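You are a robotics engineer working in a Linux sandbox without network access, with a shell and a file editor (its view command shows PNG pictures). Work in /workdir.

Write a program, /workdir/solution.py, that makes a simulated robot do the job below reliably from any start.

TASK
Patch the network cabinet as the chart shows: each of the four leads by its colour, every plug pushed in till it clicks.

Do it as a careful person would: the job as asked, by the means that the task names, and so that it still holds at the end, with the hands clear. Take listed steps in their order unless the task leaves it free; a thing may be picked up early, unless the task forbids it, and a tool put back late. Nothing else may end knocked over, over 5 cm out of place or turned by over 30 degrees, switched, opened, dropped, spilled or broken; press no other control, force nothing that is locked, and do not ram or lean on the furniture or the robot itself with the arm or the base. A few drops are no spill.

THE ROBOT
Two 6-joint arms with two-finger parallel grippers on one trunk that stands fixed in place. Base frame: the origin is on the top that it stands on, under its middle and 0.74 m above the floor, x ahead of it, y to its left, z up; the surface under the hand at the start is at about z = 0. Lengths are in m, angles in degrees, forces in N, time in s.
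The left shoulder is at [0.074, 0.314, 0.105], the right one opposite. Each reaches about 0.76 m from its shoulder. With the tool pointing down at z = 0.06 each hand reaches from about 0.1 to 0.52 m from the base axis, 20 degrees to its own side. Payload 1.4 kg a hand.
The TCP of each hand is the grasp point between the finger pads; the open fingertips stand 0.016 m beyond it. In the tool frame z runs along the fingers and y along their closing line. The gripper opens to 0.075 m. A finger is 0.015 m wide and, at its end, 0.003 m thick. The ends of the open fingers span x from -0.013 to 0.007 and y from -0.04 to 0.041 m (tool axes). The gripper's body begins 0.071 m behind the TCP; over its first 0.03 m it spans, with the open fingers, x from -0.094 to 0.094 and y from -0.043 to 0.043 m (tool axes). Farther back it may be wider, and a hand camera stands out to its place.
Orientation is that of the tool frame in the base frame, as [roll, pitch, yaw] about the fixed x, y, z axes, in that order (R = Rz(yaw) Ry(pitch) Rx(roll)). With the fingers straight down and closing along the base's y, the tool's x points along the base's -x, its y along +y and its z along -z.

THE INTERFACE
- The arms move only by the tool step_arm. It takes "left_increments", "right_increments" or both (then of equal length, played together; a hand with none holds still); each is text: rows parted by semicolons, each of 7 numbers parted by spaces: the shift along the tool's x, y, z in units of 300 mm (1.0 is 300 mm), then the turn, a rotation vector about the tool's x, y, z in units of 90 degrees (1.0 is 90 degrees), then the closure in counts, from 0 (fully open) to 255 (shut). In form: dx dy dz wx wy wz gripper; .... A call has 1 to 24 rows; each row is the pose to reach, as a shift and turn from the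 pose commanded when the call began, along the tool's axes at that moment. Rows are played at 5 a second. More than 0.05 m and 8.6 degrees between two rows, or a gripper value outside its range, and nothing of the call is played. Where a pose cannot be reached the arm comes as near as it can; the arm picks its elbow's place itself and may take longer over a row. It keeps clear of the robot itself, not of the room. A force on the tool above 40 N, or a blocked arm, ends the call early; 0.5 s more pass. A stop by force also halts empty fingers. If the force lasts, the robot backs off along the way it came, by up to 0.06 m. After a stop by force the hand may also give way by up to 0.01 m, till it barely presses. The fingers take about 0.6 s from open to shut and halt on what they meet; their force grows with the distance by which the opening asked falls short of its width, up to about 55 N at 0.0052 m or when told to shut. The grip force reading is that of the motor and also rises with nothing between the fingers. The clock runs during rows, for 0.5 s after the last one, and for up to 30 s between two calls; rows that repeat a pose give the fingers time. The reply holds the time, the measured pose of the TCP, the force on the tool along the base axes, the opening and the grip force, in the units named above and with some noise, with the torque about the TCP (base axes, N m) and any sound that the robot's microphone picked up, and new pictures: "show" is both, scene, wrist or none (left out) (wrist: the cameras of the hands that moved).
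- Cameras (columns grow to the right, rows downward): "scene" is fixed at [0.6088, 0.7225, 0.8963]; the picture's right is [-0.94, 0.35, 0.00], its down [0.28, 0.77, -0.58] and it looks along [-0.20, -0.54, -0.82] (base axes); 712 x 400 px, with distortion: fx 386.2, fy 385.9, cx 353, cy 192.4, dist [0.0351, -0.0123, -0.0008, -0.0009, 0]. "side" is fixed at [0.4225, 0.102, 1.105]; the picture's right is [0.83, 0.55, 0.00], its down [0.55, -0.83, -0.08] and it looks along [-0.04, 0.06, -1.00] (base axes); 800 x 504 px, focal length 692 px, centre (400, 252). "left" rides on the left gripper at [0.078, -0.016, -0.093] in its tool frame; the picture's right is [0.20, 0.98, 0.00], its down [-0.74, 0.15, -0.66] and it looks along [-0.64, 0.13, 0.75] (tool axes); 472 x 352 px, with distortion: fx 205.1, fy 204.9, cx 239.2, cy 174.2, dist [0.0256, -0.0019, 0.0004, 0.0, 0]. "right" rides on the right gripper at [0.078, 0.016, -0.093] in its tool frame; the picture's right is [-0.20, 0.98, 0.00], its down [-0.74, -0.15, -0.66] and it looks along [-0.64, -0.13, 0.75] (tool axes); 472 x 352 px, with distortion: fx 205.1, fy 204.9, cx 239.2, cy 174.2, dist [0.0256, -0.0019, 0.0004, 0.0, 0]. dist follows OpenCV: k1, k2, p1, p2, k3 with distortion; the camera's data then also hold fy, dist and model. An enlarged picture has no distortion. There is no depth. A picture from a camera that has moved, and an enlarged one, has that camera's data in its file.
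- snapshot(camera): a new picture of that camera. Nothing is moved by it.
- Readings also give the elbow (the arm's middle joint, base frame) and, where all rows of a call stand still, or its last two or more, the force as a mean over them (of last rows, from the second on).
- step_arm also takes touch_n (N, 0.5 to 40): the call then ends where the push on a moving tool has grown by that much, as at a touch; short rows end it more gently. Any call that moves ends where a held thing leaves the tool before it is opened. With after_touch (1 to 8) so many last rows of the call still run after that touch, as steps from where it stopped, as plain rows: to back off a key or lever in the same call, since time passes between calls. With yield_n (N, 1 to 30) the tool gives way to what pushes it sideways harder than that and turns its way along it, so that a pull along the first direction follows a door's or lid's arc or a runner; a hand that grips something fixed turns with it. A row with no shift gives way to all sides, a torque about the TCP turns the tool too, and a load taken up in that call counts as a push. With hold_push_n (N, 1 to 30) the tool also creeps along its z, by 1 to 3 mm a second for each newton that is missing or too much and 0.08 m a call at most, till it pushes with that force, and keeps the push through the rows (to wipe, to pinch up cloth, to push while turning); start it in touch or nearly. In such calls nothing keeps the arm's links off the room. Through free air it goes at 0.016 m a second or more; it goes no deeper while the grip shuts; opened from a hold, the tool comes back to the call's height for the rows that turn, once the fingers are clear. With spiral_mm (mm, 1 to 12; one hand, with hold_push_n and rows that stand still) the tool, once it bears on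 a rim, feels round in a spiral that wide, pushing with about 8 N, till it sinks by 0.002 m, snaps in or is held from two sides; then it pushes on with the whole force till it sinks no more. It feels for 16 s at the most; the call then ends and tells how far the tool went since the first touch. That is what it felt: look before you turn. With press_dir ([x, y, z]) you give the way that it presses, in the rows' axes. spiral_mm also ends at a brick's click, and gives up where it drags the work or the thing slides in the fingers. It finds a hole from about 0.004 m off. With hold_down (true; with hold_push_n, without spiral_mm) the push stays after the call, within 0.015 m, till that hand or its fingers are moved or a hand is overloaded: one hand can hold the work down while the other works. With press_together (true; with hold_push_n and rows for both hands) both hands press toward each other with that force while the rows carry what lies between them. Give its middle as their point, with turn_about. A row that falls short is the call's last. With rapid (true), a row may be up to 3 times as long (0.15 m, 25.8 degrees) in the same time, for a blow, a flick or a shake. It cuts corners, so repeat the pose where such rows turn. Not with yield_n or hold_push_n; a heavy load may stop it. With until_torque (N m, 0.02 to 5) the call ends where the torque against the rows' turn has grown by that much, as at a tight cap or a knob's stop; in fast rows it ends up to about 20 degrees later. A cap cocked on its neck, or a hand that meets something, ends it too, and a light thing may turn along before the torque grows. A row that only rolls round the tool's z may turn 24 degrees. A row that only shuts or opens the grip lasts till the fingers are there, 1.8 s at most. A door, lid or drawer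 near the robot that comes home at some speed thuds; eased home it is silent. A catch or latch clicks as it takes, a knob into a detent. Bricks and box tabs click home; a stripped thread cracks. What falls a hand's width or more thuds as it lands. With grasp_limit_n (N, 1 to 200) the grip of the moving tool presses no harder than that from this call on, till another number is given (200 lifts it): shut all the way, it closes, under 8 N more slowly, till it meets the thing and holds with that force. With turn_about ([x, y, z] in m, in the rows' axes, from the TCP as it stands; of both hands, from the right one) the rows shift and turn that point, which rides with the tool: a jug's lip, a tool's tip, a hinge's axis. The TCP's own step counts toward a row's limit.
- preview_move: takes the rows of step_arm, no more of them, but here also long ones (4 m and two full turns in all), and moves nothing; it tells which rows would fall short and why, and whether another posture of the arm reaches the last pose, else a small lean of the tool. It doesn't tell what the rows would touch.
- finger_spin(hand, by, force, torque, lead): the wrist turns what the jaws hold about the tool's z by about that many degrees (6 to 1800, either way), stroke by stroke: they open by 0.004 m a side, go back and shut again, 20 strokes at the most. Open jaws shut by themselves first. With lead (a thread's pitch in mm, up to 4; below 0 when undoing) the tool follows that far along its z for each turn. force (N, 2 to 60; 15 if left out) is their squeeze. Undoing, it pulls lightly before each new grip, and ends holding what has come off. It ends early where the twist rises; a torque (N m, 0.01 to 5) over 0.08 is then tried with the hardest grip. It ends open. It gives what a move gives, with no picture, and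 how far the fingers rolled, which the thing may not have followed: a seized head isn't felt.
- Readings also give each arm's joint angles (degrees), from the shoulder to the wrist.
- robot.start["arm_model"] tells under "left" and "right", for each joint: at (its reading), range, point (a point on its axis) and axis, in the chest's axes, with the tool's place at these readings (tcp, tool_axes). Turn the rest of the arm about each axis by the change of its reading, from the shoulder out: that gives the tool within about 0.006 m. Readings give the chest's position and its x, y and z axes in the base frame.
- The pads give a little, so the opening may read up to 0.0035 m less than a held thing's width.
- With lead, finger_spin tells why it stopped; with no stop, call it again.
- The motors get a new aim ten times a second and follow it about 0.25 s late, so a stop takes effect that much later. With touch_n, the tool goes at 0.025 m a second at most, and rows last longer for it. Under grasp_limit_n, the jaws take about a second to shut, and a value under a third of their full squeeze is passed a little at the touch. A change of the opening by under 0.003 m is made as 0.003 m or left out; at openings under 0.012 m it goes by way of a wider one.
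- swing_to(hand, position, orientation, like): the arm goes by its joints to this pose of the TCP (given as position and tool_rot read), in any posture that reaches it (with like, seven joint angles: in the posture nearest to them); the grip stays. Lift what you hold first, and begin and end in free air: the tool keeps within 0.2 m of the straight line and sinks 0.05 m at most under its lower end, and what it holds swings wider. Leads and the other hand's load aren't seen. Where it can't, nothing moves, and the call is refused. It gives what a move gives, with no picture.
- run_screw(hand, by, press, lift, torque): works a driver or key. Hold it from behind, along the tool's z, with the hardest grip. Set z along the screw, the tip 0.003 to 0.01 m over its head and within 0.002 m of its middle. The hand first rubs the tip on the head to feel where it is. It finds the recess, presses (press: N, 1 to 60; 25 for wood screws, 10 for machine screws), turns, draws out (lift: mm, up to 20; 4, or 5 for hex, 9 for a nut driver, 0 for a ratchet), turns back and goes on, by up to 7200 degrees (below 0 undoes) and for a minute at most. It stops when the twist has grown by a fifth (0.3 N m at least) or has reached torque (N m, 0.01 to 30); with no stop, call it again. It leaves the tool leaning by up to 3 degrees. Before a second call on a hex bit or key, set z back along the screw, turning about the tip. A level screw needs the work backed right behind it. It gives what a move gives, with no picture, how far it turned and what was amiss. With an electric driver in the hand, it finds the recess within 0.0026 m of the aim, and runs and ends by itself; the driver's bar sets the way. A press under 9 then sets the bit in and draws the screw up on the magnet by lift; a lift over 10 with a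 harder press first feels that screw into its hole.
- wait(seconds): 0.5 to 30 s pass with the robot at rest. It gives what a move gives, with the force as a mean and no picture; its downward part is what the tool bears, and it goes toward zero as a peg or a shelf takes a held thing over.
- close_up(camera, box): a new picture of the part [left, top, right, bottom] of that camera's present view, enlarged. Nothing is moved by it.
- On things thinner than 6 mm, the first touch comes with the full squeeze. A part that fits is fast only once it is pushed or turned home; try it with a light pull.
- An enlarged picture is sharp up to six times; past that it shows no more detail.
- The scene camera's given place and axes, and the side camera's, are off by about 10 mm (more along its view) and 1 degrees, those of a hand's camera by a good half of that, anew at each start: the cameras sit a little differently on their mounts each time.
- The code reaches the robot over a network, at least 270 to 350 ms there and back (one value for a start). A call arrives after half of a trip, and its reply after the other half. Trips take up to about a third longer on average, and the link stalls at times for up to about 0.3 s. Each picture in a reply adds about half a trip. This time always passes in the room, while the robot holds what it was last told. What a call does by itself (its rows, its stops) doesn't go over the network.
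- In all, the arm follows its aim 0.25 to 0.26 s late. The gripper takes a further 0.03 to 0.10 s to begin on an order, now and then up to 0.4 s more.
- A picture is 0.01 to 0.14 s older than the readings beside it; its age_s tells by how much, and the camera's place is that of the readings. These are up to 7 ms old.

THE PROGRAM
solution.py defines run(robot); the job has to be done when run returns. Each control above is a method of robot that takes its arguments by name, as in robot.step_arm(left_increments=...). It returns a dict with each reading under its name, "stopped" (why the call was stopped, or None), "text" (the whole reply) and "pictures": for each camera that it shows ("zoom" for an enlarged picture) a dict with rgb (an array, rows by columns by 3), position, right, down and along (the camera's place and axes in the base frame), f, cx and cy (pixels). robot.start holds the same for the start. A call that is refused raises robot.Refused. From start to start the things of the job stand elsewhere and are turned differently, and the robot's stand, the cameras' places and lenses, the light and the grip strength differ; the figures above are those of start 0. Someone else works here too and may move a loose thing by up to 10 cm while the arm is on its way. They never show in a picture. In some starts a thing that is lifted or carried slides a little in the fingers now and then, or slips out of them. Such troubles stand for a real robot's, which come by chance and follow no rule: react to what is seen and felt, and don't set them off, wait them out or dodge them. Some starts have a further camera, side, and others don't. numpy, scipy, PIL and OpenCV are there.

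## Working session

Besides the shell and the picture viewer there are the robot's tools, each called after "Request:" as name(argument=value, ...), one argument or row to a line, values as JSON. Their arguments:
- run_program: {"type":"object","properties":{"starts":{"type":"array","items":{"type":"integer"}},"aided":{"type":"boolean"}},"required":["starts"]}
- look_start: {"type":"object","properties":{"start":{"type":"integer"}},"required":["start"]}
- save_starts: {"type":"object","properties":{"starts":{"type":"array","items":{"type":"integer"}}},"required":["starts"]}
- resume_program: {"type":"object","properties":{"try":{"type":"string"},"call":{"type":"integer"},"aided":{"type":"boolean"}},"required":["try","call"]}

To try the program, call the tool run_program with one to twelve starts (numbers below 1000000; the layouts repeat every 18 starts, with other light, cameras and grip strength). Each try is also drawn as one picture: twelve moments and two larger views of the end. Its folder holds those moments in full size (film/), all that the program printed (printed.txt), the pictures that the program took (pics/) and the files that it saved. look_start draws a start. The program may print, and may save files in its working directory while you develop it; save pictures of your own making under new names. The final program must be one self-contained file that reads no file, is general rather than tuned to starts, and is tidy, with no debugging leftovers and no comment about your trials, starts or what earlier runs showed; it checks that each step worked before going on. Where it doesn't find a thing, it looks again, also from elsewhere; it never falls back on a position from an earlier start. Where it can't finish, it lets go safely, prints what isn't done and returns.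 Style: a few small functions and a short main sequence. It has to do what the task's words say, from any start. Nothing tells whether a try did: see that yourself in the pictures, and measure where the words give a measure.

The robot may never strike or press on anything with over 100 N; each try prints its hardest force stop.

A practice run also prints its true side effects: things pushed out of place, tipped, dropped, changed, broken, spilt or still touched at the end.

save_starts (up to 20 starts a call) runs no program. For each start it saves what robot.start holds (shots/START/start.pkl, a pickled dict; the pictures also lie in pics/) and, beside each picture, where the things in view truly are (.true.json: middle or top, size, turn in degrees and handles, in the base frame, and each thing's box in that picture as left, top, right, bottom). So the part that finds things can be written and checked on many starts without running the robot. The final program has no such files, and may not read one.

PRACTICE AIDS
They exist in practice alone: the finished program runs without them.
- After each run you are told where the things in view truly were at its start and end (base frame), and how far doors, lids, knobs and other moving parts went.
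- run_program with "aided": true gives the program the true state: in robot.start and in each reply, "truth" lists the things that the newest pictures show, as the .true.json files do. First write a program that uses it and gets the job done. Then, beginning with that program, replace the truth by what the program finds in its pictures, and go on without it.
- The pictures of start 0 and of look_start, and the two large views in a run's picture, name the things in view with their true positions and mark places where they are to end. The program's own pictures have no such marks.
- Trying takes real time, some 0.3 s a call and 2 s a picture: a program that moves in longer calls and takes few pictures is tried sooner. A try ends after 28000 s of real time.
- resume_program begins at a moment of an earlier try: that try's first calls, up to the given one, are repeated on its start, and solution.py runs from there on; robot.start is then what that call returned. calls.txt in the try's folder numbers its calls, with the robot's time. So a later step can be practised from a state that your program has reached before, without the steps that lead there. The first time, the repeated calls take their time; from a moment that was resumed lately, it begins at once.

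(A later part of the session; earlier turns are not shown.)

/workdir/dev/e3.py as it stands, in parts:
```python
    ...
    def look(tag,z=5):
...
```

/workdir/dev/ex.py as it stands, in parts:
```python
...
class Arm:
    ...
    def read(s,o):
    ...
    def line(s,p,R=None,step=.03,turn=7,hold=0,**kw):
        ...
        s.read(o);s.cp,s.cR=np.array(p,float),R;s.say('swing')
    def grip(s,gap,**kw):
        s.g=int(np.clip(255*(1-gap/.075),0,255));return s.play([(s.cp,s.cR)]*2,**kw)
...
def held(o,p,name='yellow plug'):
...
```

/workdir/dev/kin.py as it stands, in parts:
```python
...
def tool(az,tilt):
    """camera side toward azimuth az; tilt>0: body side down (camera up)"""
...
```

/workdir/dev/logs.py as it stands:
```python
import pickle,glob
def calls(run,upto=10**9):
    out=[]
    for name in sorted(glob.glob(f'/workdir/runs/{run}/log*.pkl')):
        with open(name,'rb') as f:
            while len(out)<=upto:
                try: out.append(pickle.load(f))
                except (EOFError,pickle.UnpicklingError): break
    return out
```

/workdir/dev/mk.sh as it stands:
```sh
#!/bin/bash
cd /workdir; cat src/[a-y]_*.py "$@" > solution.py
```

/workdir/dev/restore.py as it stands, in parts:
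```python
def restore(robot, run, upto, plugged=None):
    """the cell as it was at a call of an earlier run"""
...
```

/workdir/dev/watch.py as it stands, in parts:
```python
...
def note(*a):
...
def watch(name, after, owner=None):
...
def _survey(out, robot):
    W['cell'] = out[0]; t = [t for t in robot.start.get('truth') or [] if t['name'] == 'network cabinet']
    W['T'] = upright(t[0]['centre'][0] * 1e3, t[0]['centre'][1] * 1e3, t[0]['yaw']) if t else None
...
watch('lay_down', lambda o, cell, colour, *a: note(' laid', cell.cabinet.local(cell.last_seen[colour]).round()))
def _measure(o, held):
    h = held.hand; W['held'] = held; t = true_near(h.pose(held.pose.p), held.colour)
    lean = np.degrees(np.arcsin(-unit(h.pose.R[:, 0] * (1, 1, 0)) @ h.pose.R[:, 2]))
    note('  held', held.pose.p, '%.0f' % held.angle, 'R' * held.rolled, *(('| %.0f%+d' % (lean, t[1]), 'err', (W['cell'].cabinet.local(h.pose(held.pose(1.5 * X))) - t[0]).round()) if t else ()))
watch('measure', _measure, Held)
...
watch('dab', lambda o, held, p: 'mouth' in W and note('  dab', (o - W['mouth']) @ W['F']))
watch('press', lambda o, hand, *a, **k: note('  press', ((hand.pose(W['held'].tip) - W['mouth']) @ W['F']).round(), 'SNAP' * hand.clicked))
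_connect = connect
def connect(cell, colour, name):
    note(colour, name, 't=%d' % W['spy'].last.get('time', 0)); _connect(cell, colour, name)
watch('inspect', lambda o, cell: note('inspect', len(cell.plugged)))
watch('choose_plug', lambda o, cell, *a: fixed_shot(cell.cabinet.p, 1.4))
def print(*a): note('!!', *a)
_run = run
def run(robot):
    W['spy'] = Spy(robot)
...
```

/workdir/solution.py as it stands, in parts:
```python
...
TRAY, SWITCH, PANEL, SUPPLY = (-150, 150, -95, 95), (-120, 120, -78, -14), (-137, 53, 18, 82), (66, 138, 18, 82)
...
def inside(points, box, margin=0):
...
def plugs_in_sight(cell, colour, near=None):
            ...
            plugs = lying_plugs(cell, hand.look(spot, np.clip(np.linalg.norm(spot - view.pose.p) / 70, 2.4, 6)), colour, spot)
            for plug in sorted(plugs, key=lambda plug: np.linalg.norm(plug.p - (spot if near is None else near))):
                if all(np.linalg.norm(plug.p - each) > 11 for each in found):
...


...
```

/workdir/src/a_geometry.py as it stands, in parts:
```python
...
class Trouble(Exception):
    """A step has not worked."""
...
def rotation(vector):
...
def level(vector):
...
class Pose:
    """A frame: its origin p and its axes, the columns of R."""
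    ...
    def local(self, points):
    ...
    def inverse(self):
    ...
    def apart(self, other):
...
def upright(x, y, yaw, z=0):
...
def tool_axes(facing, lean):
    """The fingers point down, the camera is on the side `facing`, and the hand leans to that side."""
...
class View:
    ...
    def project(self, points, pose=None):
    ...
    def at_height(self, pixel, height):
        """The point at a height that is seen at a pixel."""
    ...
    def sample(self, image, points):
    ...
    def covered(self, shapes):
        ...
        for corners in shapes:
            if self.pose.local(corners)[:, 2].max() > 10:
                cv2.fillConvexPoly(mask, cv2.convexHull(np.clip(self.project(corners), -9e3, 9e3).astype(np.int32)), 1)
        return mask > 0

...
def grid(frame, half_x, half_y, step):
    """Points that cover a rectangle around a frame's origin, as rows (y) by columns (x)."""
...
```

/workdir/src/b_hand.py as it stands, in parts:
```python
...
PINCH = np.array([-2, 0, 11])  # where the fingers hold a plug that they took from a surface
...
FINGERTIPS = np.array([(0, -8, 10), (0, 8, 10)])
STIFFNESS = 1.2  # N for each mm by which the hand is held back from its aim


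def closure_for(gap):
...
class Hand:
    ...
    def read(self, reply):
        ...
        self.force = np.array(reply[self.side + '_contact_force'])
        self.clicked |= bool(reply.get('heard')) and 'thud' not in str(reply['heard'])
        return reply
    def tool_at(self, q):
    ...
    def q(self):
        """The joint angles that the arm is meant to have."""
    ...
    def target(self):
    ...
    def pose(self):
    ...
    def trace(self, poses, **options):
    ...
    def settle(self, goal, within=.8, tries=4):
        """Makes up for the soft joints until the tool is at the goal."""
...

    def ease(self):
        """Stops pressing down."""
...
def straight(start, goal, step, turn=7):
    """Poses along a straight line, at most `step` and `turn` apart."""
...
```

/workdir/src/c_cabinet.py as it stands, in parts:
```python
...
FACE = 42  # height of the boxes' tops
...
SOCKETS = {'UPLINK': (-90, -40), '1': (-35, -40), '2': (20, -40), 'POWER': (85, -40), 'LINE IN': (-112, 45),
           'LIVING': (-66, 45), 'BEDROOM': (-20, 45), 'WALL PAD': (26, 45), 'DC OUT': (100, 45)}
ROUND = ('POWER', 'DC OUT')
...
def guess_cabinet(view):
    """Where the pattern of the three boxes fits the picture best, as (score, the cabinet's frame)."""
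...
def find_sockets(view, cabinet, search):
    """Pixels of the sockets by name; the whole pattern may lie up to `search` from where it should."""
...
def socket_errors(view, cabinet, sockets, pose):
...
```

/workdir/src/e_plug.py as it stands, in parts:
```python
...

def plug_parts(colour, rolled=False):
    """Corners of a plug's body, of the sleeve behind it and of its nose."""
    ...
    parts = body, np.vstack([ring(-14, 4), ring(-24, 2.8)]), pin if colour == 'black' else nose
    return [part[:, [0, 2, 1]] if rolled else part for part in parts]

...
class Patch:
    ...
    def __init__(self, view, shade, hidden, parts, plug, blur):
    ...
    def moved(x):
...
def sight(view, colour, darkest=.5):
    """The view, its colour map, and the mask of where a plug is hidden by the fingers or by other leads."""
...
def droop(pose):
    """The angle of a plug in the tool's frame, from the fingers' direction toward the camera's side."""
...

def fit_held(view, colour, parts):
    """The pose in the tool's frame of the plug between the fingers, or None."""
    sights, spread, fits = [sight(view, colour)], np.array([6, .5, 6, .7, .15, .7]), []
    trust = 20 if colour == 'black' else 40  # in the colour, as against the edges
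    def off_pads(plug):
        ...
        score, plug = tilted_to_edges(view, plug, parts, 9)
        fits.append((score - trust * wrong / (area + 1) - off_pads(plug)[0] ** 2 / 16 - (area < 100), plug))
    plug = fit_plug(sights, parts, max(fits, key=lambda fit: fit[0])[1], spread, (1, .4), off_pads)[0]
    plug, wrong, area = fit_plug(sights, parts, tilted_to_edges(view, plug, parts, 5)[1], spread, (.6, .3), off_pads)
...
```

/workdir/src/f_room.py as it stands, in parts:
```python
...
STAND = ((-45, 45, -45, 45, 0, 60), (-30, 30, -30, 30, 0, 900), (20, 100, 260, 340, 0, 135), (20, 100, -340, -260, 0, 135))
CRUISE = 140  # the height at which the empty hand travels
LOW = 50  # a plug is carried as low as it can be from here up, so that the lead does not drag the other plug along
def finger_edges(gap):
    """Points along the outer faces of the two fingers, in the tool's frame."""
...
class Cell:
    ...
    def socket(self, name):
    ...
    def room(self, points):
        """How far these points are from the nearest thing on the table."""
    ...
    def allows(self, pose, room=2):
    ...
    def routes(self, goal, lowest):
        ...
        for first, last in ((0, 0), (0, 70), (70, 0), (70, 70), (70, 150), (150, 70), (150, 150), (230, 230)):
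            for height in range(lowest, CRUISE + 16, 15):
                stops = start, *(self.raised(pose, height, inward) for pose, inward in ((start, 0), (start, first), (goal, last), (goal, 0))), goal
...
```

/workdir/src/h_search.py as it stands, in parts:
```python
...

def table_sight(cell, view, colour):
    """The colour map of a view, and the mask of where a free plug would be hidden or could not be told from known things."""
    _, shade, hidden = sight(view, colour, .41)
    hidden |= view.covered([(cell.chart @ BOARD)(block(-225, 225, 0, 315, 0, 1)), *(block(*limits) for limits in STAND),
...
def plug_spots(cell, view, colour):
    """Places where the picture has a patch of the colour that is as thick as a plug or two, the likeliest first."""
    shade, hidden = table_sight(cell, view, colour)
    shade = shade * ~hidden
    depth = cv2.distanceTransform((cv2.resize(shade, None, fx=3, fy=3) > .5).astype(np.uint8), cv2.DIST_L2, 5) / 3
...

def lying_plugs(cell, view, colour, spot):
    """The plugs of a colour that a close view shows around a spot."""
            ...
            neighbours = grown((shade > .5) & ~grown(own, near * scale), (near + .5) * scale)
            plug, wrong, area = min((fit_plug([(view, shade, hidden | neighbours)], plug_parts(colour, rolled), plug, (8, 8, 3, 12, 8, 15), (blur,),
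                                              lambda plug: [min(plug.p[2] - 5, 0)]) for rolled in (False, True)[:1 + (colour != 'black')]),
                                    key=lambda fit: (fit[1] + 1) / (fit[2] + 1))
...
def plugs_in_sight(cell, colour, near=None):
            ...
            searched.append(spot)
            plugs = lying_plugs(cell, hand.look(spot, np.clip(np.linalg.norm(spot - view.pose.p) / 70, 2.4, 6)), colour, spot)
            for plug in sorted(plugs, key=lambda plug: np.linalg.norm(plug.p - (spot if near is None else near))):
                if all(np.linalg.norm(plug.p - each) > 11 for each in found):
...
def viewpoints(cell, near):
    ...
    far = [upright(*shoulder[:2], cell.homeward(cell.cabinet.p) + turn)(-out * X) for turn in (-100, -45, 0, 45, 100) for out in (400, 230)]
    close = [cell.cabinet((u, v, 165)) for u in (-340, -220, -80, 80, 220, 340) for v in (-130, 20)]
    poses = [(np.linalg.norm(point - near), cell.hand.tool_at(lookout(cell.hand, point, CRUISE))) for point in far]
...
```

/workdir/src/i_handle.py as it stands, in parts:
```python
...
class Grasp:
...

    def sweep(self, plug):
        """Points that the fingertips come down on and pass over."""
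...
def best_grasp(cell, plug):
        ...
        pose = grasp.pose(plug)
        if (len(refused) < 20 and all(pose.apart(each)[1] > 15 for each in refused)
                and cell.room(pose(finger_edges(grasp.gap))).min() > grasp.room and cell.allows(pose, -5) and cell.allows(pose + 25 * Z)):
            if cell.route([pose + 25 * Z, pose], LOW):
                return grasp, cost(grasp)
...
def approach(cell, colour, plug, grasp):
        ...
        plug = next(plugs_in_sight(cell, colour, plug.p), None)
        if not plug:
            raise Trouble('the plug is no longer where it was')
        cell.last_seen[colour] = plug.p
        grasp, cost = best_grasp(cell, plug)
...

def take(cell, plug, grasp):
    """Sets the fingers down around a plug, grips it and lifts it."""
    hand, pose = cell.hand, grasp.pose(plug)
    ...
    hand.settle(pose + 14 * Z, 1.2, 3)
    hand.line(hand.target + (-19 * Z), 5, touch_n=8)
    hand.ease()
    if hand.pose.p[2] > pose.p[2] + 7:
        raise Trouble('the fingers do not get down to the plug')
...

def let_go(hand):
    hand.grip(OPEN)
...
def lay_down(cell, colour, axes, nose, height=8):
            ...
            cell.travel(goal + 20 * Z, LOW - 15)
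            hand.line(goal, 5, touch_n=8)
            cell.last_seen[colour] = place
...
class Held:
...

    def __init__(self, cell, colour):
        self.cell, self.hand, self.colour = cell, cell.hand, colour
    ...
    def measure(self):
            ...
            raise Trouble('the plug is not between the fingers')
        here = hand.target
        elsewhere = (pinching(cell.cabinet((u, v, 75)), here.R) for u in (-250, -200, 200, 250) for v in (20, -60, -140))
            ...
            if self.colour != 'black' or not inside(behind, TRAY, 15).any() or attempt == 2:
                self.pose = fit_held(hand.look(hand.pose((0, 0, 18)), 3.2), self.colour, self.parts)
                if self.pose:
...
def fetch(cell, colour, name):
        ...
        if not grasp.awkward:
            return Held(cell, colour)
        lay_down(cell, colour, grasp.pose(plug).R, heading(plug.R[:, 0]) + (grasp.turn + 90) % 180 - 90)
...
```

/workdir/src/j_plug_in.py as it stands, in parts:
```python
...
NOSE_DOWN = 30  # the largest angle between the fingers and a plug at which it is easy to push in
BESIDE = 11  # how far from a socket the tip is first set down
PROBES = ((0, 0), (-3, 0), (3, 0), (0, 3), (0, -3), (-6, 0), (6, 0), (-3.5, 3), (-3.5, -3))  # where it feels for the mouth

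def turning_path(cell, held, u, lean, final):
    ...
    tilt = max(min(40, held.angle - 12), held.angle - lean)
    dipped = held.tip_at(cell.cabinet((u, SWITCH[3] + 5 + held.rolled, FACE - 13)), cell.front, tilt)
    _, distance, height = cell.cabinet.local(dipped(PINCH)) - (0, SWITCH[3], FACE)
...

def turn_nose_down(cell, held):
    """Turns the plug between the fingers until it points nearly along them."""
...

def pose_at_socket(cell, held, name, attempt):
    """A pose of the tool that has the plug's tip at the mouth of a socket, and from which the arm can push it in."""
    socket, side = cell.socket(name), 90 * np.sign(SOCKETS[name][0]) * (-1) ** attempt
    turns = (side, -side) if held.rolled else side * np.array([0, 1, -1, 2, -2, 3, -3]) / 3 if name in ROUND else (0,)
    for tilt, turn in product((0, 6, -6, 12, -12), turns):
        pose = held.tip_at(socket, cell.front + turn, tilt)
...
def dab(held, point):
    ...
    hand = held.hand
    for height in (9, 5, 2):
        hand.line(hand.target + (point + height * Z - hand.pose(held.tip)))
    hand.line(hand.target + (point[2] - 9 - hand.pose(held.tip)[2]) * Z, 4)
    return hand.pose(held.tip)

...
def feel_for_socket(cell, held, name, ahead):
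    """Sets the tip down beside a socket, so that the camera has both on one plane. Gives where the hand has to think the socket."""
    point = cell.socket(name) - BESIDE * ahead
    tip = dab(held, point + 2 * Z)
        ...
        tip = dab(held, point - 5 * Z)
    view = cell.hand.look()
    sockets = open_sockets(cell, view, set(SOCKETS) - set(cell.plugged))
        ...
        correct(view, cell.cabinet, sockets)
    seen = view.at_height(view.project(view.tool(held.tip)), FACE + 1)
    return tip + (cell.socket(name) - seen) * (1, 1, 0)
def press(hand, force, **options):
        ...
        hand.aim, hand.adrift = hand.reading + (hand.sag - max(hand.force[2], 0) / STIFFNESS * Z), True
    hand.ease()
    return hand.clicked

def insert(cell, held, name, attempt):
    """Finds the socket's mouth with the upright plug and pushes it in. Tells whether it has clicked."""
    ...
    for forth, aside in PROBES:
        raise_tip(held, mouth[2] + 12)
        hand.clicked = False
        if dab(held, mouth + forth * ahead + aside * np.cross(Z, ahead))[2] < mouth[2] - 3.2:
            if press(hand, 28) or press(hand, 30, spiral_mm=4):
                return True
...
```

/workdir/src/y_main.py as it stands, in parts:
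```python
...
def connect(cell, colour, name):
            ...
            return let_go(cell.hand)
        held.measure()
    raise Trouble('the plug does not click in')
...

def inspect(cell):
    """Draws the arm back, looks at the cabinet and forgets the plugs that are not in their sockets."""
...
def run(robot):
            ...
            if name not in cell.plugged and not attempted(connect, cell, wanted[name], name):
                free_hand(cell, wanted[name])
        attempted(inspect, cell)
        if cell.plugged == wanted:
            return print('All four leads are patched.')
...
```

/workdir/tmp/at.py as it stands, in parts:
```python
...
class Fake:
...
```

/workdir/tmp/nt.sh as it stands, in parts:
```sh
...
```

View /workdir/tmp/m.png

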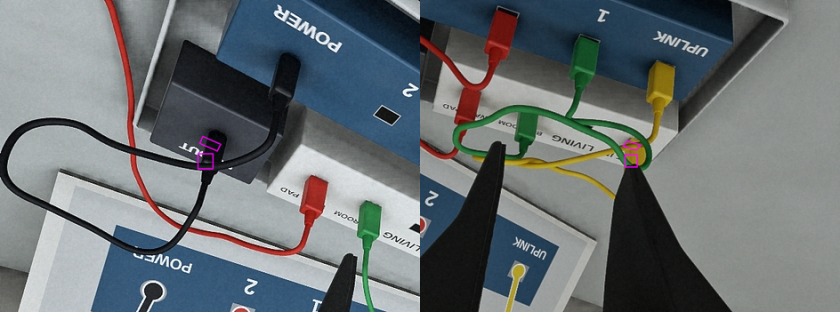

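```bash
cd /workdir; cat > tmp/ed.py <<'EOF'
def edit(name, *pairs):
    path='/workdir/'+(name if '/' in name else 'src/'+name+'.py');s=open(path).read()
    for a,b in zip(pairs[::2],pairs[1::2]):
        if isinstance(a,tuple):
            i=s.index(a[0]);j=s.index(a[1],i+1) if a[1] else len(s);s=s[:i]+b+s[j:]
        else:
            assert s.count(a)==1,(name,s.count(a),a);s=s.replace(a,b)
    open(path,'w').write(s)
EOF
python - <<'EOF'
exec(open('/workdir/tmp/ed.py').read())
edit('a_geometry', ('''            if self.pose.local(corners)[:, 2].max() > 10:''','        return mask > 0'),
'''            depth = self.pose.local(corners)[:, 2:] - 10
            front = depth[:, 0] > 0
            if front.any():
                part = depth[front, None] / (depth[front, None] - depth[~front])
                cuts = corners[front, None] + part * (corners[~front] - corners[front, None])
                outline = cv2.convexHull(self.project(np.vstack([corners[front], *cuts])).astype(np.int32))
                cv2.fillConvexPoly(mask, outline, 1)
''')
edit('b_hand',"STIFFNESS = 1.2  # N for each mm by which the hand is held back from its aim\n","STIFFNESS = 5  # N at most for each mm by which the hand is held back from its aim\n",
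"bool(reply.get('heard')) and 'thud' not in str(reply['heard'])","bool(re.search('snap|click', str(reply.get('heard'))))",
('    def ease(','    def grip('),'''    def push(self, force, way):
        """Lowers the aim in steps, by `way` at most, until the hand presses so much harder or something clicks."""
        force = min(force + self.force[2], 33)
        self.clicked = False
        while way > 0 and self.force[2] < force and not self.clicked:
            step = min((force + 6 - self.force[2]) / STIFFNESS, way)
            way = way - step if self.line(self.target + -step * Z) else 0

    def ease(self):
        """Stops pressing."""
        self.line(self.pose, 8)

''')
edit('e_plug','def plug_parts(colour, rolled=False):','def plug_parts(colour, roll=0):',
"[part[:, [0, 2, 1]] if rolled else part for part in parts]","[part @ rotation(roll * X).T for part in parts]",
('def fit_held(','    sights, spread'),'''def fit_held(view, colour, parts, expected):
    """The pose in the tool's frame of the plug between the fingers, or None. Its droop is likely near the expected one."""
''',
('        fits.append((score - trust','    plug = fit_plug(sights, parts, max('),'''        surprise = min(((droop(view.tool.inverse() @ plug) - expected) / 30) ** 2, .6) + off_pads(plug)[0] ** 2 / 16
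        fits.append((score - trust * wrong / (area + 1) - surprise - (area < 100), plug))
''')
edit('f_room',"CRUISE = 140  # the height at which the empty hand travels","CRUISE = 225  # the empty hand travels above the arches of the leads",
"range(lowest, CRUISE + 16, 15)","range(lowest, max(lowest, 140) + 16, 15)")
edit('h_search','def table_sight(cell, view, colour):','def table_sight(cell, view, colour, darkest=.41):','sight(view, colour, .41)','sight(view, colour, darkest)',
'def lying_plugs(cell, view, colour, spot):','def lying_plugs(cell, view, colour, spot, darkest=.41):',
'''    shade, hidden = table_sight(cell, view, colour)
    scale,''','''    shade, hidden = table_sight(cell, view, colour, darkest)
    scale,''',
"plug_parts(colour, rolled)","plug_parts(colour, roll)","for rolled in (False, True)[","for roll in (0, 90)[",
'''            plugs = lying_plugs(cell, hand.look(spot, np.clip(np.linalg.norm(spot - view.pose.p) / 70, 2.4, 6)), colour, spot)
''','''            close = hand.look(spot, np.clip(np.linalg.norm(spot - view.pose.p) / 70, 2.4, 6))
            plugs = lying_plugs(cell, close, colour, spot)
            if not plugs and colour == 'black':
                plugs = lying_plugs(cell, close, colour, spot, .7)  # its top may gleam
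''',
"cell.cabinet((u, v, 165))","cell.cabinet((u, v, CRUISE))")
edit('i_handle','''        if not plug:
            raise''','''        if not plug:
            cell.failed.append(pose)
            raise''',
'''    hand.line(hand.target + (-19 * Z), 5, touch_n=8)
    hand.ease()
    if hand.pose.p[2] > pose.p[2] + 7:''','''    hand.push(12, 19)
    hand.line(hand.target + max(hand.pose.p[2] - hand.target.p[2], 0) * Z)
    if hand.pose.p[2] > pose.p[2] + 7:''',
"hand.line(goal, 5, touch_n=8)","hand.push(12, 20)",
('    def __init__(self, cell, colour):','        here = hand.target'),'''    def __init__(self, cell, colour, expected):
        self.cell, self.hand, self.colour = cell, cell.hand, colour
        self.measure(expected)

    def measure(self, expected):
        """Looks at the plug: here, or else over the bare table. A black one does not show against the cabinet."""
        cell, hand = self.cell, self.hand
        if not 9 < hand.gap < 18.5:
            raise Trouble('the plug is not between the fingers')
        self.roll = 90 if hand.gap < 12.3 else 0 if hand.gap < 15 and self.colour != 'black' else 45  # 45: held by its edges
        self.parts = plug_parts(self.colour, self.roll)
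''',
"self.colour, self.parts)","self.colour, self.parts, expected)",
"return Held(cell, colour)","return Held(cell, colour, droop(grasp.pose(plug).inverse() @ plug))")
edit('j_plug_in',"BESIDE = 11 ","BESIDE = 15 ","(-3, 0), (3, 0), (0, 3), (0, -3), (-6, 0), (6, 0), (-3.5, 3), (-3.5, -3))","(3, 0), (-3, 0), (0, 3), (0, -3), (6, 0), (-6, 0))",
('def turn_nose_down(','def pose_at_socket('),'''def plan_turning(cell, held, best):
    """A turning path on the side from which the plug has come, and its final lean, which is near the best one."""
    side = np.sign(cell.cabinet.local(cell.last_seen[held.colour])[0])
    taken = np.array([SOCKETS[name][0] for name in cell.plugged])

    def cost(option):
        u, lean, final = option
        return abs(u - 90 * side) + 6 * (30 - abs(u - taken)).max(initial=0) + 200 * (u * side < -10) + 2 * abs(final - best) - 3 * lean

    for option in sorted(product(range(-110, 111, 10), (50, 43, 36), (-14, -4, 8)), key=cost):
        path = turning_path(cell, held, *option)
        if all(cell.allows(pose, -3) for pose in path) and cell.route([pose + -4 * cell.cabinet.R[:, 1] for pose in path], LOW):
            return path, option[2]
    raise Trouble('there is no room to turn the plug')


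def turn_nose_down(cell, held):
    """Turns the plug between the fingers until it points nearly along them."""
    hand = cell.hand
    for attempt in range(5):
        if held.angle < NOSE_DOWN + 4 * (attempt - 1):
            return
        if attempt == 4:
            raise Trouble('the plug cannot be turned nose down')
        path, final = plan_turning(cell, held, -14 if attempt or held.colour == 'black' else -4)
        cell.travel(path[0], LOW)
        hand.settle(path[0], 1.5)
        loosen(hand)
        path = [pose + (hand.target.p - hand.pose.p) for pose in path]
        hand.trace(sum((straight(a, b, 4, 4) for a, b in zip([hand.target] + path[1:], path[1:5])), []))
        hand.grip(0, FIRM)
        hand.trace(straight(hand.target, path[5], 8) + straight(path[5], path[6], 12))
        held.measure(24 + .6 * final)


''',
"    turns = (side, -side) if held.rolled else side * np.array([0, 1, -1, 2, -2, 3, -3]) / 3 if name in ROUND else (0,)\n",
"""    if held.roll == 45 and name not in ROUND:
        raise Trouble('the plug is held by its edges')
    turns = side * np.array([0, 1, -1, 2, -2, 3, -3]) / 3 if name in ROUND else (side, -side) if held.roll else (0,)
""",
"5 + held.rolled","5 + held.roll / 90",
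"    hand.line(hand.target + (point[2] - 9 - hand.pose(held.tip)[2]) * Z, 4)\n","    hand.push(8, 20)\n",
"for height in (9, 5, 2):","for height in (10, 6.5, 3.5):",
("    point = cell.socket(name) - BESIDE","    view = cell.hand.look()"),"    tip = dab(held, cell.socket(name) - BESIDE * ahead + 3 * Z)\n",
("    seen = view.at_height(","def insert("),'''    mouth = view.at_height(sockets.get(name, view.project(cell.socket(name))), FACE)
    return tip + (mouth - view.at_height(view.project(view.tool(held.tip)), FACE + .5)) * (1, 1, 0)


def press_home(hand, ahead):
    """Pushes a plug that stands in its socket until it clicks, rocking it if need be; tells whether it has."""
    hand.push(33, 45)
    for rock in (10 * ahead, 5 * np.cross(Z, ahead), -10 * np.cross(Z, ahead), 5 * np.cross(Z, ahead) + 10 * ahead):
        if not hand.clicked:
            hand.line(hand.target + (rock + 2 * Z), 4)
        if not hand.clicked:
            hand.push(33, 8)
    hand.ease()
    return hand.clicked


''',
"        hand.clicked = False\n","",
"press(hand, 28) or press(hand, 30, spiral_mm=4)","hand.clicked or press_home(hand, ahead)",
"mouth[2] + 12","mouth[2] + 13")
edit('j_plug_in',"hand.clicked or press_home(hand, ahead)","press_home(hand, ahead)","    hand.push(33, 45)\n    for rock in (10","    for rock in (0 * Z, 10",
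('        if not hand.clicked:\n            hand.line(','    hand.ease()'),'''        if not hand.clicked and rock.any():
            hand.line(hand.target + (rock + 2 * Z), 4)
        if not hand.clicked:
            hand.push(33, 45 + (hand.target.p - hand.pose.p)[2])
''')
edit('y_main',('def inspect(','def run('),'''def follow_cabinet(cell):
    """Looks at the cabinet and takes up its new place if it has been moved."""
    score, guess = guess_cabinet(cell.hand.look())
    view = cell.hand.look((guess if score > .5 else cell.cabinet).p + FACE * Z, 1.7)
    sockets = {name: pixel for name, pixel in find_sockets(view, guess, 15).items() if name not in cell.plugged} if score > .5 else {}
    if len(sockets) > 1:
        fit = least_squares(lambda x: np.r_[socket_errors(view, guess @ upright(*x), sockets, view.pose), x / 10], np.zeros(3))
        found = guess @ upright(*fit.x)
        if abs(fit.fun).max() < 2 and np.greater(found.apart(cell.cabinet), (5, 2)).any():
            cell.cabinet = found
    return view


def inspect(cell):
    """Draws the arm back, looks at the cabinet and forgets the plugs that are no longer in their sockets."""
    cell.travel(cell.hand.tool_at(lookout(cell.hand, cell.cabinet.p, CRUISE)))
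    view = follow_cabinet(cell)
    for name, colour in list(cell.plugged.items()):
        _, shade, hidden = sight(view, colour, .41)
        body = grid(Pose(cell.socket(name) + 16 * Z, view.pose.R), 6, 8, 1)
        seen = view.sample((~hidden).astype(np.float32), body)
        if seen.mean() > .3 and np.average(view.sample(shade, body), weights=seen) < .25:
            del cell.plugged[name]


''',
"                free_hand(cell, wanted[name])\n","                free_hand(cell, wanted[name])\n                attempted(inspect, cell)\n")
edit('dev/watch.py',"def _measure(o, held):","def _measure(o, held, *a):","'R' * held.rolled","{0: '', 45: 'D', 90: 'R' * (held.colour != 'black')}[held.roll]",
"watch('press', ","watch('press_home', ","note('inspect', len(cell.plugged))","note('inspect', len(cell.plugged), *(['MOVED', W['cab'].local(cell.cabinet.p)] if cell.cabinet is not W['cab'] else []))",
"    W['cell'] = out[0]; t =","    W['cell'] = out[0]; W['cab'] = out[0].cabinet; t =",
"    note(colour, name, 't=%d' % W['spy'].last.get('time', 0)); ","    note(colour, name); W['n'] = W.get('n', 0) + 1; assert W['n'] < 15\n    ")
EOF
cat > tmp/t49.py <<'EOF'
exec(open('/workdir/tmp/at.py').read())
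cell,_=at('037_start0',60);h=cell.hand
for e in (64,76,88,100,114): print(e,h.tool_at(np.array([0,-25,e,86,90,0])).p.round())
for d in (150,250,350,450,550): q=lookout(h,np.array([60+d,300,0]),225);t=h.tool_at(q);l=(t@h.mount).local((60+d,300,0));print(d,q[2],(l[1]/l[2]).round(2),[round(np.degrees(np.arcsin(r.R[0,2]))) if r else None for r in [cell.raised(Pose((60+d,300,0),tool_axes(180,0)),225)]])
EOF
python tmp/t49.py
```

```text
64 [253. 303. 403.]
76 [260. 303. 342.]
88 [254. 303. 282.]
100 [235. 304. 223.]
114 [199. 304. 162.]
150 98.0 -1.1 [25]
250 98.0 -0.63 [20]
350 98.0 -0.37 [20]
450 92.0 -0.36 [30]
550 88.0 -0.34 [50]
```

```bash
cd /workdir; cat > dev/res.sh <<'EOF'
#!/bin/bash
# res.sh run call "{'BEDROOM':'green'}" [extra python]
cd /workdir; cat > dev/x0.py <<EOT
def survey(robot): return restore(robot, '$1', $2, $3)
$4
EOT
dev/mk.sh dev/hook.py dev/watch.py dev/restore.py dev/x0.py
EOF
chmod +x dev/res.sh; sed -i "/hold_push_n' in k: h.aim/s/STIFFNESS/1.2/" dev/restore.py
cat > tmp/t50.py <<'EOF'
exec(open('/workdir/tmp/at.py').read())
for run,call,col in (('037_start0',322,'red'),('037_start2',722,'black')):
    cell,views=at(run,call)
    for i,v in views[-4:]:
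        if v.f>250: print(i,[p.p for p in lying_plugs(cell,v,col,v.at_height(v.size/2,6),.7)])
cell,views=at('037_start2',595);print(droop(fit_held(views[-1][1],'black',plug_parts('black',90),29)))
EOF
python tmp/t50.py; dev/res.sh 037_start1 675 "{'BEDROOM':'green','WALL PAD':'red','2':'red','LINE IN':'yellow'}" "ORDER = ('yellow', 'green', 'red', 'black')"
```

```text
316 [array([225.8,  16.4,   6.1])]
322 [array([225.7,  14.7,   6.8])]
719 []
720 [array([287.1,  30.1,  11.7])]
721 []
722 [array([368.2, 281.6,   6.3])]
26.944734413942477
```

Request:
resume_program(
  try="037_start1",
  call=675,
  aided=true,
)

```text
start 1: the program ran to its end; ended at 1151 s after 306 calls; force stops 18, the hardest at 51 N; side effects: net green lead a is still touched; net green lead is still touched; net red lead is still touched; picture: runs/038_start1/film.png
truly, at the start (base frame, m): yellow lead middle [0.273, -0.112, 0.003]; yellow plug middle [0.164, -0.132, 0.006], turned -68.0 degrees; yellow plug middle [0.18, -0.173, 0.006], turned -68.0 degrees; green lead middle [0.22, 0.038, 0.003]; green plug middle [0.116, 0.001, 0.006], turned -59.0 degrees; green plug middle [0.139, -0.037, 0.006], turned -59.0 degrees; red lead middle [0.327, -0.628, 0.003]; red plug middle [0.219, -0.605, 0.006], turned -91.0 degrees; red plug middle [0.219, -0.649, 0.006], turned -91.0 degrees; black lead middle [0.162, -0.645, 0.003]; black plug middle [0.077, -0.579, 0.006], turned -83.0 degrees; black plug middle [0.082, -0.623, 0.006], turned -83.0 degrees; patch chart middle [0.499, -0.332, 0.133], turned -98.0 degrees; network cabinet middle [0.241, -0.385, 0.021], turned -99.0 degrees
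truly, at the end (base frame, m): yellow lead middle [0.272, -0.341, 0.097]; yellow plug middle [0.216, -0.29, 0.056], turned 81.0 degrees; yellow plug middle [0.303, -0.282, 0.062], turned -101.0 degrees; green lead middle [0.316, -0.36, 0.139]; green plug middle [0.219, -0.346, 0.086], turned -99.0 degrees; green plug middle [0.288, -0.374, 0.061], turned -99.0 degrees; red lead middle [0.23, -0.364, 0.083]; red plug middle [0.279, -0.42, 0.063], turned -99.0 degrees; red plug middle [0.198, -0.398, 0.055], turned 80.0 degrees; black lead middle [0.162, -0.646, 0.003]; black plug middle [0.077, -0.579, 0.006], turned -84.0 degrees; black plug middle [0.082, -0.623, 0.006], turned -83.0 degrees; network cabinet middle [0.24, -0.385, 0.021], turned -99.0 degrees; patch chart middle [0.499, -0.332, 0.133], turned -98.0 degrees
```

```bash
cd /workdir; tmp/nt.sh 038_start1 | cut -c1-700; python tmp/hs.py 038_start1
```

```text
0 survey right ; 
0 yellow UPLINK; 13 grasp [-248 -4 9] az 26; 28 held 99 D|-0+90; 57 !! the plug is not between the fingers; 
65 inspect 4; 
65 yellow UPLINK; 125 grasp [83 5 32] az -7 cost 70 0 6 0 8 28; 146 laid [-220 -0 8]; 158 grasp [-223 12 11] az 9; 172 held 81|-0+78; 182 held 13|-4+17; mouth [0.6 -0.4 0] lean 13; dab [0.2 0.2 -11.8]; press [0 0 -11] SNAP; 
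206 green 1; 220 grasp [-131 133 7] az -113 cost 5 14 0 0 -6 28; 234 held 82|-0+81; 244 held 20|-4+23; mouth [0.1 -0.5 -0.9] lean 8; dab [0.3 0.1 -2.1]; dab [0.8 0.5 -3]; dab [-3.1 -0.2 0.2]; dab [0.1 3.3 0.1]; dab [-0.5 -3.1 0]; dab [6.3 -0.3 0.2]; dab [-6.7 0.1 0.2]; 306 CRASH ~~~~~~~~^^^^^^^^^^^^^^^^^^^^;  File "solution.py" line 1425 in connect;  held.measure;  ~~~~~~~~~~~~^^;  File "solution.py" line 1510 in g;  out = f*a **k; afterout *a **k; return out; TypeError: Held.measure missing 1 required positional argument: 'expected'; ; 
038_start1 203 snap
```

```bash
cd /workdir; python - <<'EOF'
exec(open('/workdir/tmp/ed.py').read())
edit('y_main',"held.measure()","held.measure(held.angle)")
edit('j_plug_in',"mouth[2] - 3.2","mouth[2] - 1.9","def plan_turning(cell, held, best):","def plan_turning(cell, held):",
", and its final lean, which is near the best one.",", and its final lean.","2 * abs(final - best)","2 * final",
"plan_turning(cell, held, -14 if attempt or held.colour == 'black' else -4)","plan_turning(cell, held)")
EOF
cp runs/037_start1/{cal,cell}.pkl runs/038_start1/; python tmp/t43.py 038_start1
dev/res.sh 037_start1 675 "{'BEDROOM':'green','WALL PAD':'red','2':'red','LINE IN':'yellow'}" "
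def _run(robot):
    cell, plan = survey(robot); hand = cell.hand
    plug, grasp = approach(cell, 'yellow', *choose_plug(cell, 'yellow', 'UPLINK')); pose = grasp.pose(plug)
    def down(pose):
        hand.grip(26); hand.line(pose + 14 * Z); hand.settle(pose + 14 * Z, 1.2, 3); hand.push(12, 19)
        hand.line(hand.target + max(hand.pose.p[2] - hand.target.p[2], 0) * Z); hand.grip(0, FIRM); note('grip', hand.gap, hand.pose(PINCH)[2].round())
    def shot(): hand.look(hand.pose((0, 0, 14)), 3.2)
    down(pose); t = hand.target; loosen(hand); G = []
    for lean in (16, -12, 16, -12, 0):
        hand.line(t @ Pose(PINCH) @ Pose(R=rotation(-lean * Y)) @ Pose(-PINCH)); G.append(hand.gap)
    hand.grip(0, FIRM); note('rock', np.array(G), hand.gap); shot()
    for aside in (0, 15, -15, 27, -27):
        down(pinching(pose(PINCH), rotation(aside * level(pose.R[:, 0])) @ pose.R)); shot()
"
```

```text
038_start1 27:17.5>17.5 171:13.9>13.7 233:13.7>13.7 {'the held thi': 1}
```

Request:
resume_program(
  try="037_start1",
  call=675,
  aided=true,
)

```text
start 1: the program ran to its end; ended at 893 s after 88 calls; force stops 0; side effects: net yellow lead a is still touched; picture: runs/039_start1/film.png
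truly, at the start (base frame, m): yellow lead middle [0.273, -0.112, 0.003]; yellow plug middle [0.164, -0.132, 0.006], turned -68.0 degrees; yellow plug middle [0.18, -0.173, 0.006], turned -68.0 degrees; green lead middle [0.22, 0.038, 0.003]; green plug middle [0.116, 0.001, 0.006], turned -59.0 degrees; green plug middle [0.139, -0.037, 0.006], turned -59.0 degrees; red lead middle [0.327, -0.628, 0.003]; red plug middle [0.219, -0.605, 0.006], turned -91.0 degrees; red plug middle [0.219, -0.649, 0.006], turned -91.0 degrees; black lead middle [0.162, -0.645, 0.003]; black plug middle [0.077, -0.579, 0.006], turned -83.0 degrees; black plug middle [0.082, -0.623, 0.006], turned -83.0 degrees; patch chart middle [0.499, -0.332, 0.133], turned -98.0 degrees; network cabinet middle [0.241, -0.385, 0.021], turned -99.0 degrees
truly, at the end (base frame, m): yellow lead middle [0.357, -0.219, 0.043]; yellow plug middle [0.277, -0.139, 0.009], turned 107.0 degrees; yellow plug middle [0.305, -0.28, 0.062], turned -99.0 degrees; green lead middle [0.381, -0.371, 0.084]; green plug middle [0.396, -0.264, 0.008], turned 153.0 degrees; green plug middle [0.289, -0.373, 0.062], turned -99.0 degrees; red lead middle [0.238, -0.362, 0.088]; red plug middle [0.279, -0.42, 0.062], turned -99.0 degrees; red plug middle [0.198, -0.399, 0.055], turned 80.0 degrees; black lead middle [0.162, -0.646, 0.003]; black plug middle [0.077, -0.579, 0.006], turned -84.0 degrees; black plug middle [0.082, -0.623, 0.006], turned -83.0 degrees; network cabinet middle [0.24, -0.385, 0.021], turned -99.0 degrees; patch chart middle [0.499, -0.332, 0.133], turned -98.0 degrees
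```

```bash
cd /workdir; tmp/nt.sh 039_start1; python tmp/lg.py 038_start1 50 58 | sed -E 's/ +/ /g; s/\[ /[/g'; python tmp/pv.py 039_start1 6 220 $(grep -E "rock|grip" runs/039_start1/notes.txt | tail -6 | awk '{print $1"+"}')
```

```text
0 survey right ; 13 grasp [-248 -4 8] az 26; 23 grip 17.5 4.0; 30 rock [18.5 18.5 18.5 18.5 18.2] 17.5; 42 grip 17.5 6.0; 53 grip 16.8 6.0; 64 grip 13.899999999999999 6.0; 75 grip 11.299999999999999 11.0; 87 grip 13.899999999999999 8.0; 
53 [90 27 80] is [89 26 79] F [1 -1 1] 17.5 
54 grasp=4 [90 27 80] is [90 26 79] F [2 0 0] 18.2 
55 [90 -26 39] is [93 -11 48] F [-1 2 1] 0.0 the held thing left the tool; the commanded pose i 
56 grasp=50 [93 -11 48] is [92 -9 49] F [-1 0 0] 0.0 
57 [90 1 91] is [90 1 91] F [0 -1 -3] 0.0 
58 [90 1 106] is [91 1 105] F [0 -1 -3] 0.0 
[-38 8 98 82 91 -27]
```

View /workdir/tmp/m.png

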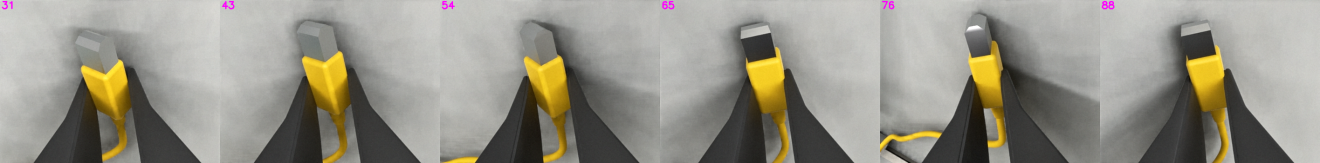

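```bash
cd /workdir; python - <<'EOF'
exec(open('/workdir/tmp/ed.py').read())
edit('i_handle',('def take(','def let_go('),'''def grip_at(hand, pose):
    hand.line(pose + 14 * Z)
    hand.settle(pose + 14 * Z, 1.2, 3)
    hand.push(12, 19)
    hand.line(hand.target + max(hand.pose.p[2] - hand.target.p[2], 0) * Z)
    if hand.pose.p[2] > pose.p[2] + 7:
        raise Trouble('the fingers do not get down to the plug')
    hand.grip(0, FIRM)


def by_edges(colour, gap):
    return gap > (12.3 if colour == 'black' else 14.7)


def take(cell, colour, plug, grasp):
    """Sets the fingers down around a plug, grips it and lifts it. One that lies on an edge is gripped again from aside."""
    hand, pose = cell.hand, grasp.pose(plug)
    cell.failed.append(pose)
    hand.closure = closure_for(grasp.gap)
    cell.travel(pose + 25 * Z, 0)
    grip_at(hand, pose)
    for aside in (20, -20, 30, -30):
        tilted = pinching(pose(PINCH), rotation(aside * level(pose.R[:, 0])) @ pose.R)
        if by_edges(colour, hand.gap) and not grasp.awkward and grasp.fits(cell, tilted):
            hand.grip(max(grasp.gap, 24))
            grip_at(hand, tilted)
    hand.line(hand.target + 20 * Z, 10)
    if not 3 < hand.gap < 19:
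        raise Trouble('the fingers have missed the plug')
    hand.load = np.array([*FINGERTIPS, *pose.local(plug([33 * X, -24 * X]))])
    cell.failed.pop()


''',
"take(cell, plug, grasp)\n","take(cell, colour, plug, grasp)\n",
'''    def sweep(self''','''    def fits(self, cell, pose):
        return cell.room(pose(finger_edges(self.gap))).min() > self.room and cell.allows(pose, -5) and cell.allows(pose + 25 * Z)

    def sweep(self''',
("        if (len(refused) < 20","            if cell.route([pose + 25"),"        if len(refused) < 20 and all(pose.apart(each)[1] > 15 for each in refused) and grasp.fits(cell, pose):\n",
("        if not 9 < hand.gap < 18.5:","        here = hand.target"),'''        if hand.gap < 9 or by_edges(self.colour, hand.gap):
            raise Trouble('the plug is not flat between the fingers')
        self.rolled = self.colour != 'black' and hand.gap < 12.3  # gripped by its broad faces
        self.parts = plug_parts(self.colour, self.rolled)
''')
edit('e_plug','def plug_parts(colour, roll=0):','def plug_parts(colour, rolled=False):',"[part @ rotation(roll * X).T for part in parts]","[part[:, [0, 2, 1]] if rolled else part for part in parts]")
edit('h_search',"plug_parts(colour, roll)","plug_parts(colour, rolled)","for roll in (0, 90)[","for rolled in (False, True)[","spot, .7)","spot, .58)")
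edit('j_plug_in',"5 + held.roll / 90","5 + held.rolled","""    if held.roll == 45 and name not in ROUND:
        raise Trouble('the plug is held by its edges')
""","","if held.roll else","if held.rolled else")
EOF
cat > tmp/t50.py <<'EOF'
exec(open('/workdir/tmp/at.py').read())
_f=fit_plug
def fit_plug(*a):
    o=_f(*a);R.append(o);return o
cell,views=at('037_start2',722)
for d in (.55,.6,.65):
    for i,v in views[-4:]:
        R=[];print(d,i,len(lying_plugs(cell,v,'black',v.at_height(v.size/2,6),d)),['%.0f/%.0f'%r[1:] for r in R][1:2],end='; ')
    print()
EOF
python tmp/t50.py
```

```text
0.55 719 1 ['15/688']; 0.55 720 0 ['36/607']; 0.55 721 0 ['26/598']; 0.55 722 1 ['10/508']; 
0.6 719 1 ['10/677']; 0.6 720 0 ['29/599']; 0.6 721 0 ['20/568']; 0.6 722 0 ['4/363']; 
0.65 719 1 ['20/700']; 0.65 720 0 ['24/599']; 0.65 721 0 ['12/586']; 0.65 722 1 ['5/484']; 
```

```bash
cd /workdir; python - <<'EOF'
exec(open('/workdir/tmp/ed.py').read())
edit('h_search',("            if not plugs and colour == 'black':","            for plug in sorted(plugs"),"""            if not plugs and colour == 'black':  # its top may gleam
                plugs = [plug for plug in lying_plugs(cell, close, colour, spot, .58) if not inside(cell.cabinet.local(plug.p), TRAY, 8)]
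""")
edit('dev/watch.py',"{0: '', 45: 'D', 90: 'R' * (held.colour != 'black')}[held.roll]","'R' * held.rolled")
EOF
cat > tmp/lint.py <<'EOF'
import ast,builtins,sys
src=open('/workdir/solution.py').read();t=ast.parse(src)
bound={n.id for n in ast.walk(t) if isinstance(n,ast.Name) and not isinstance(n.ctx,ast.Load)}|{n.name for n in ast.walk(t) if isinstance(n,(ast.FunctionDef,ast.ClassDef,ast.ExceptHandler))}|{n.arg for n in ast.walk(t) if isinstance(n,ast.arg)}|{(n.asname or n.name) for n in ast.walk(t) if isinstance(n,ast.alias)}
used={n.id for n in ast.walk(t) if isinstance(n,ast.Name) and isinstance(n.ctx,ast.Load)};attrs={n.attr for n in ast.walk(t) if isinstance(n,ast.Attribute)}
print('undefined',used-bound-set(dir(builtins)),'unused',{b for b in bound-used-attrs if b and not b.startswith('_')})
D={}
for n in ast.walk(t):
    if isinstance(n,ast.FunctionDef): D.setdefault(n.name,n)
for n in ast.walk(t):
    if isinstance(n,ast.Call):
        name=getattr(n.func,'id',None) or getattr(n.func,'attr',None);f=D.get(name)
        if f and not any(isinstance(a,ast.Starred) for a in n.args) and not f.args.vararg:
            A=[a.arg for a in f.args.args if a.arg not in('self','s')];k=len(n.args)+len([x for x in n.keywords if x.arg in A])
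            if not len(A)-len(f.args.defaults)<=k<=len(A): print('args?',name,n.lineno)
EOF
dev/mk.sh; python tmp/lint.py; dev/mk.sh dev/hook.py dev/watch.py; rm -rf runs/037_start5/log0* runs/037_start5/log1* runs/*/pics
```

```text
undefined set() unused {'run'}
args? pose 1362
args? pose 110
args? pose 1128
args? pose 1172
args? pose 1140
args? pose 1178
args? pose 1367
args? target 1367
args? pose 1275
args? pose 724
args? pose 1236
args? pose 1360
args? pose 1239
args? pose 1241
args? insert 302
args? pose 320
args? pose 1107
args? pose 1242
args? pose 1151
args? pose 1274
args? pose 1123
```

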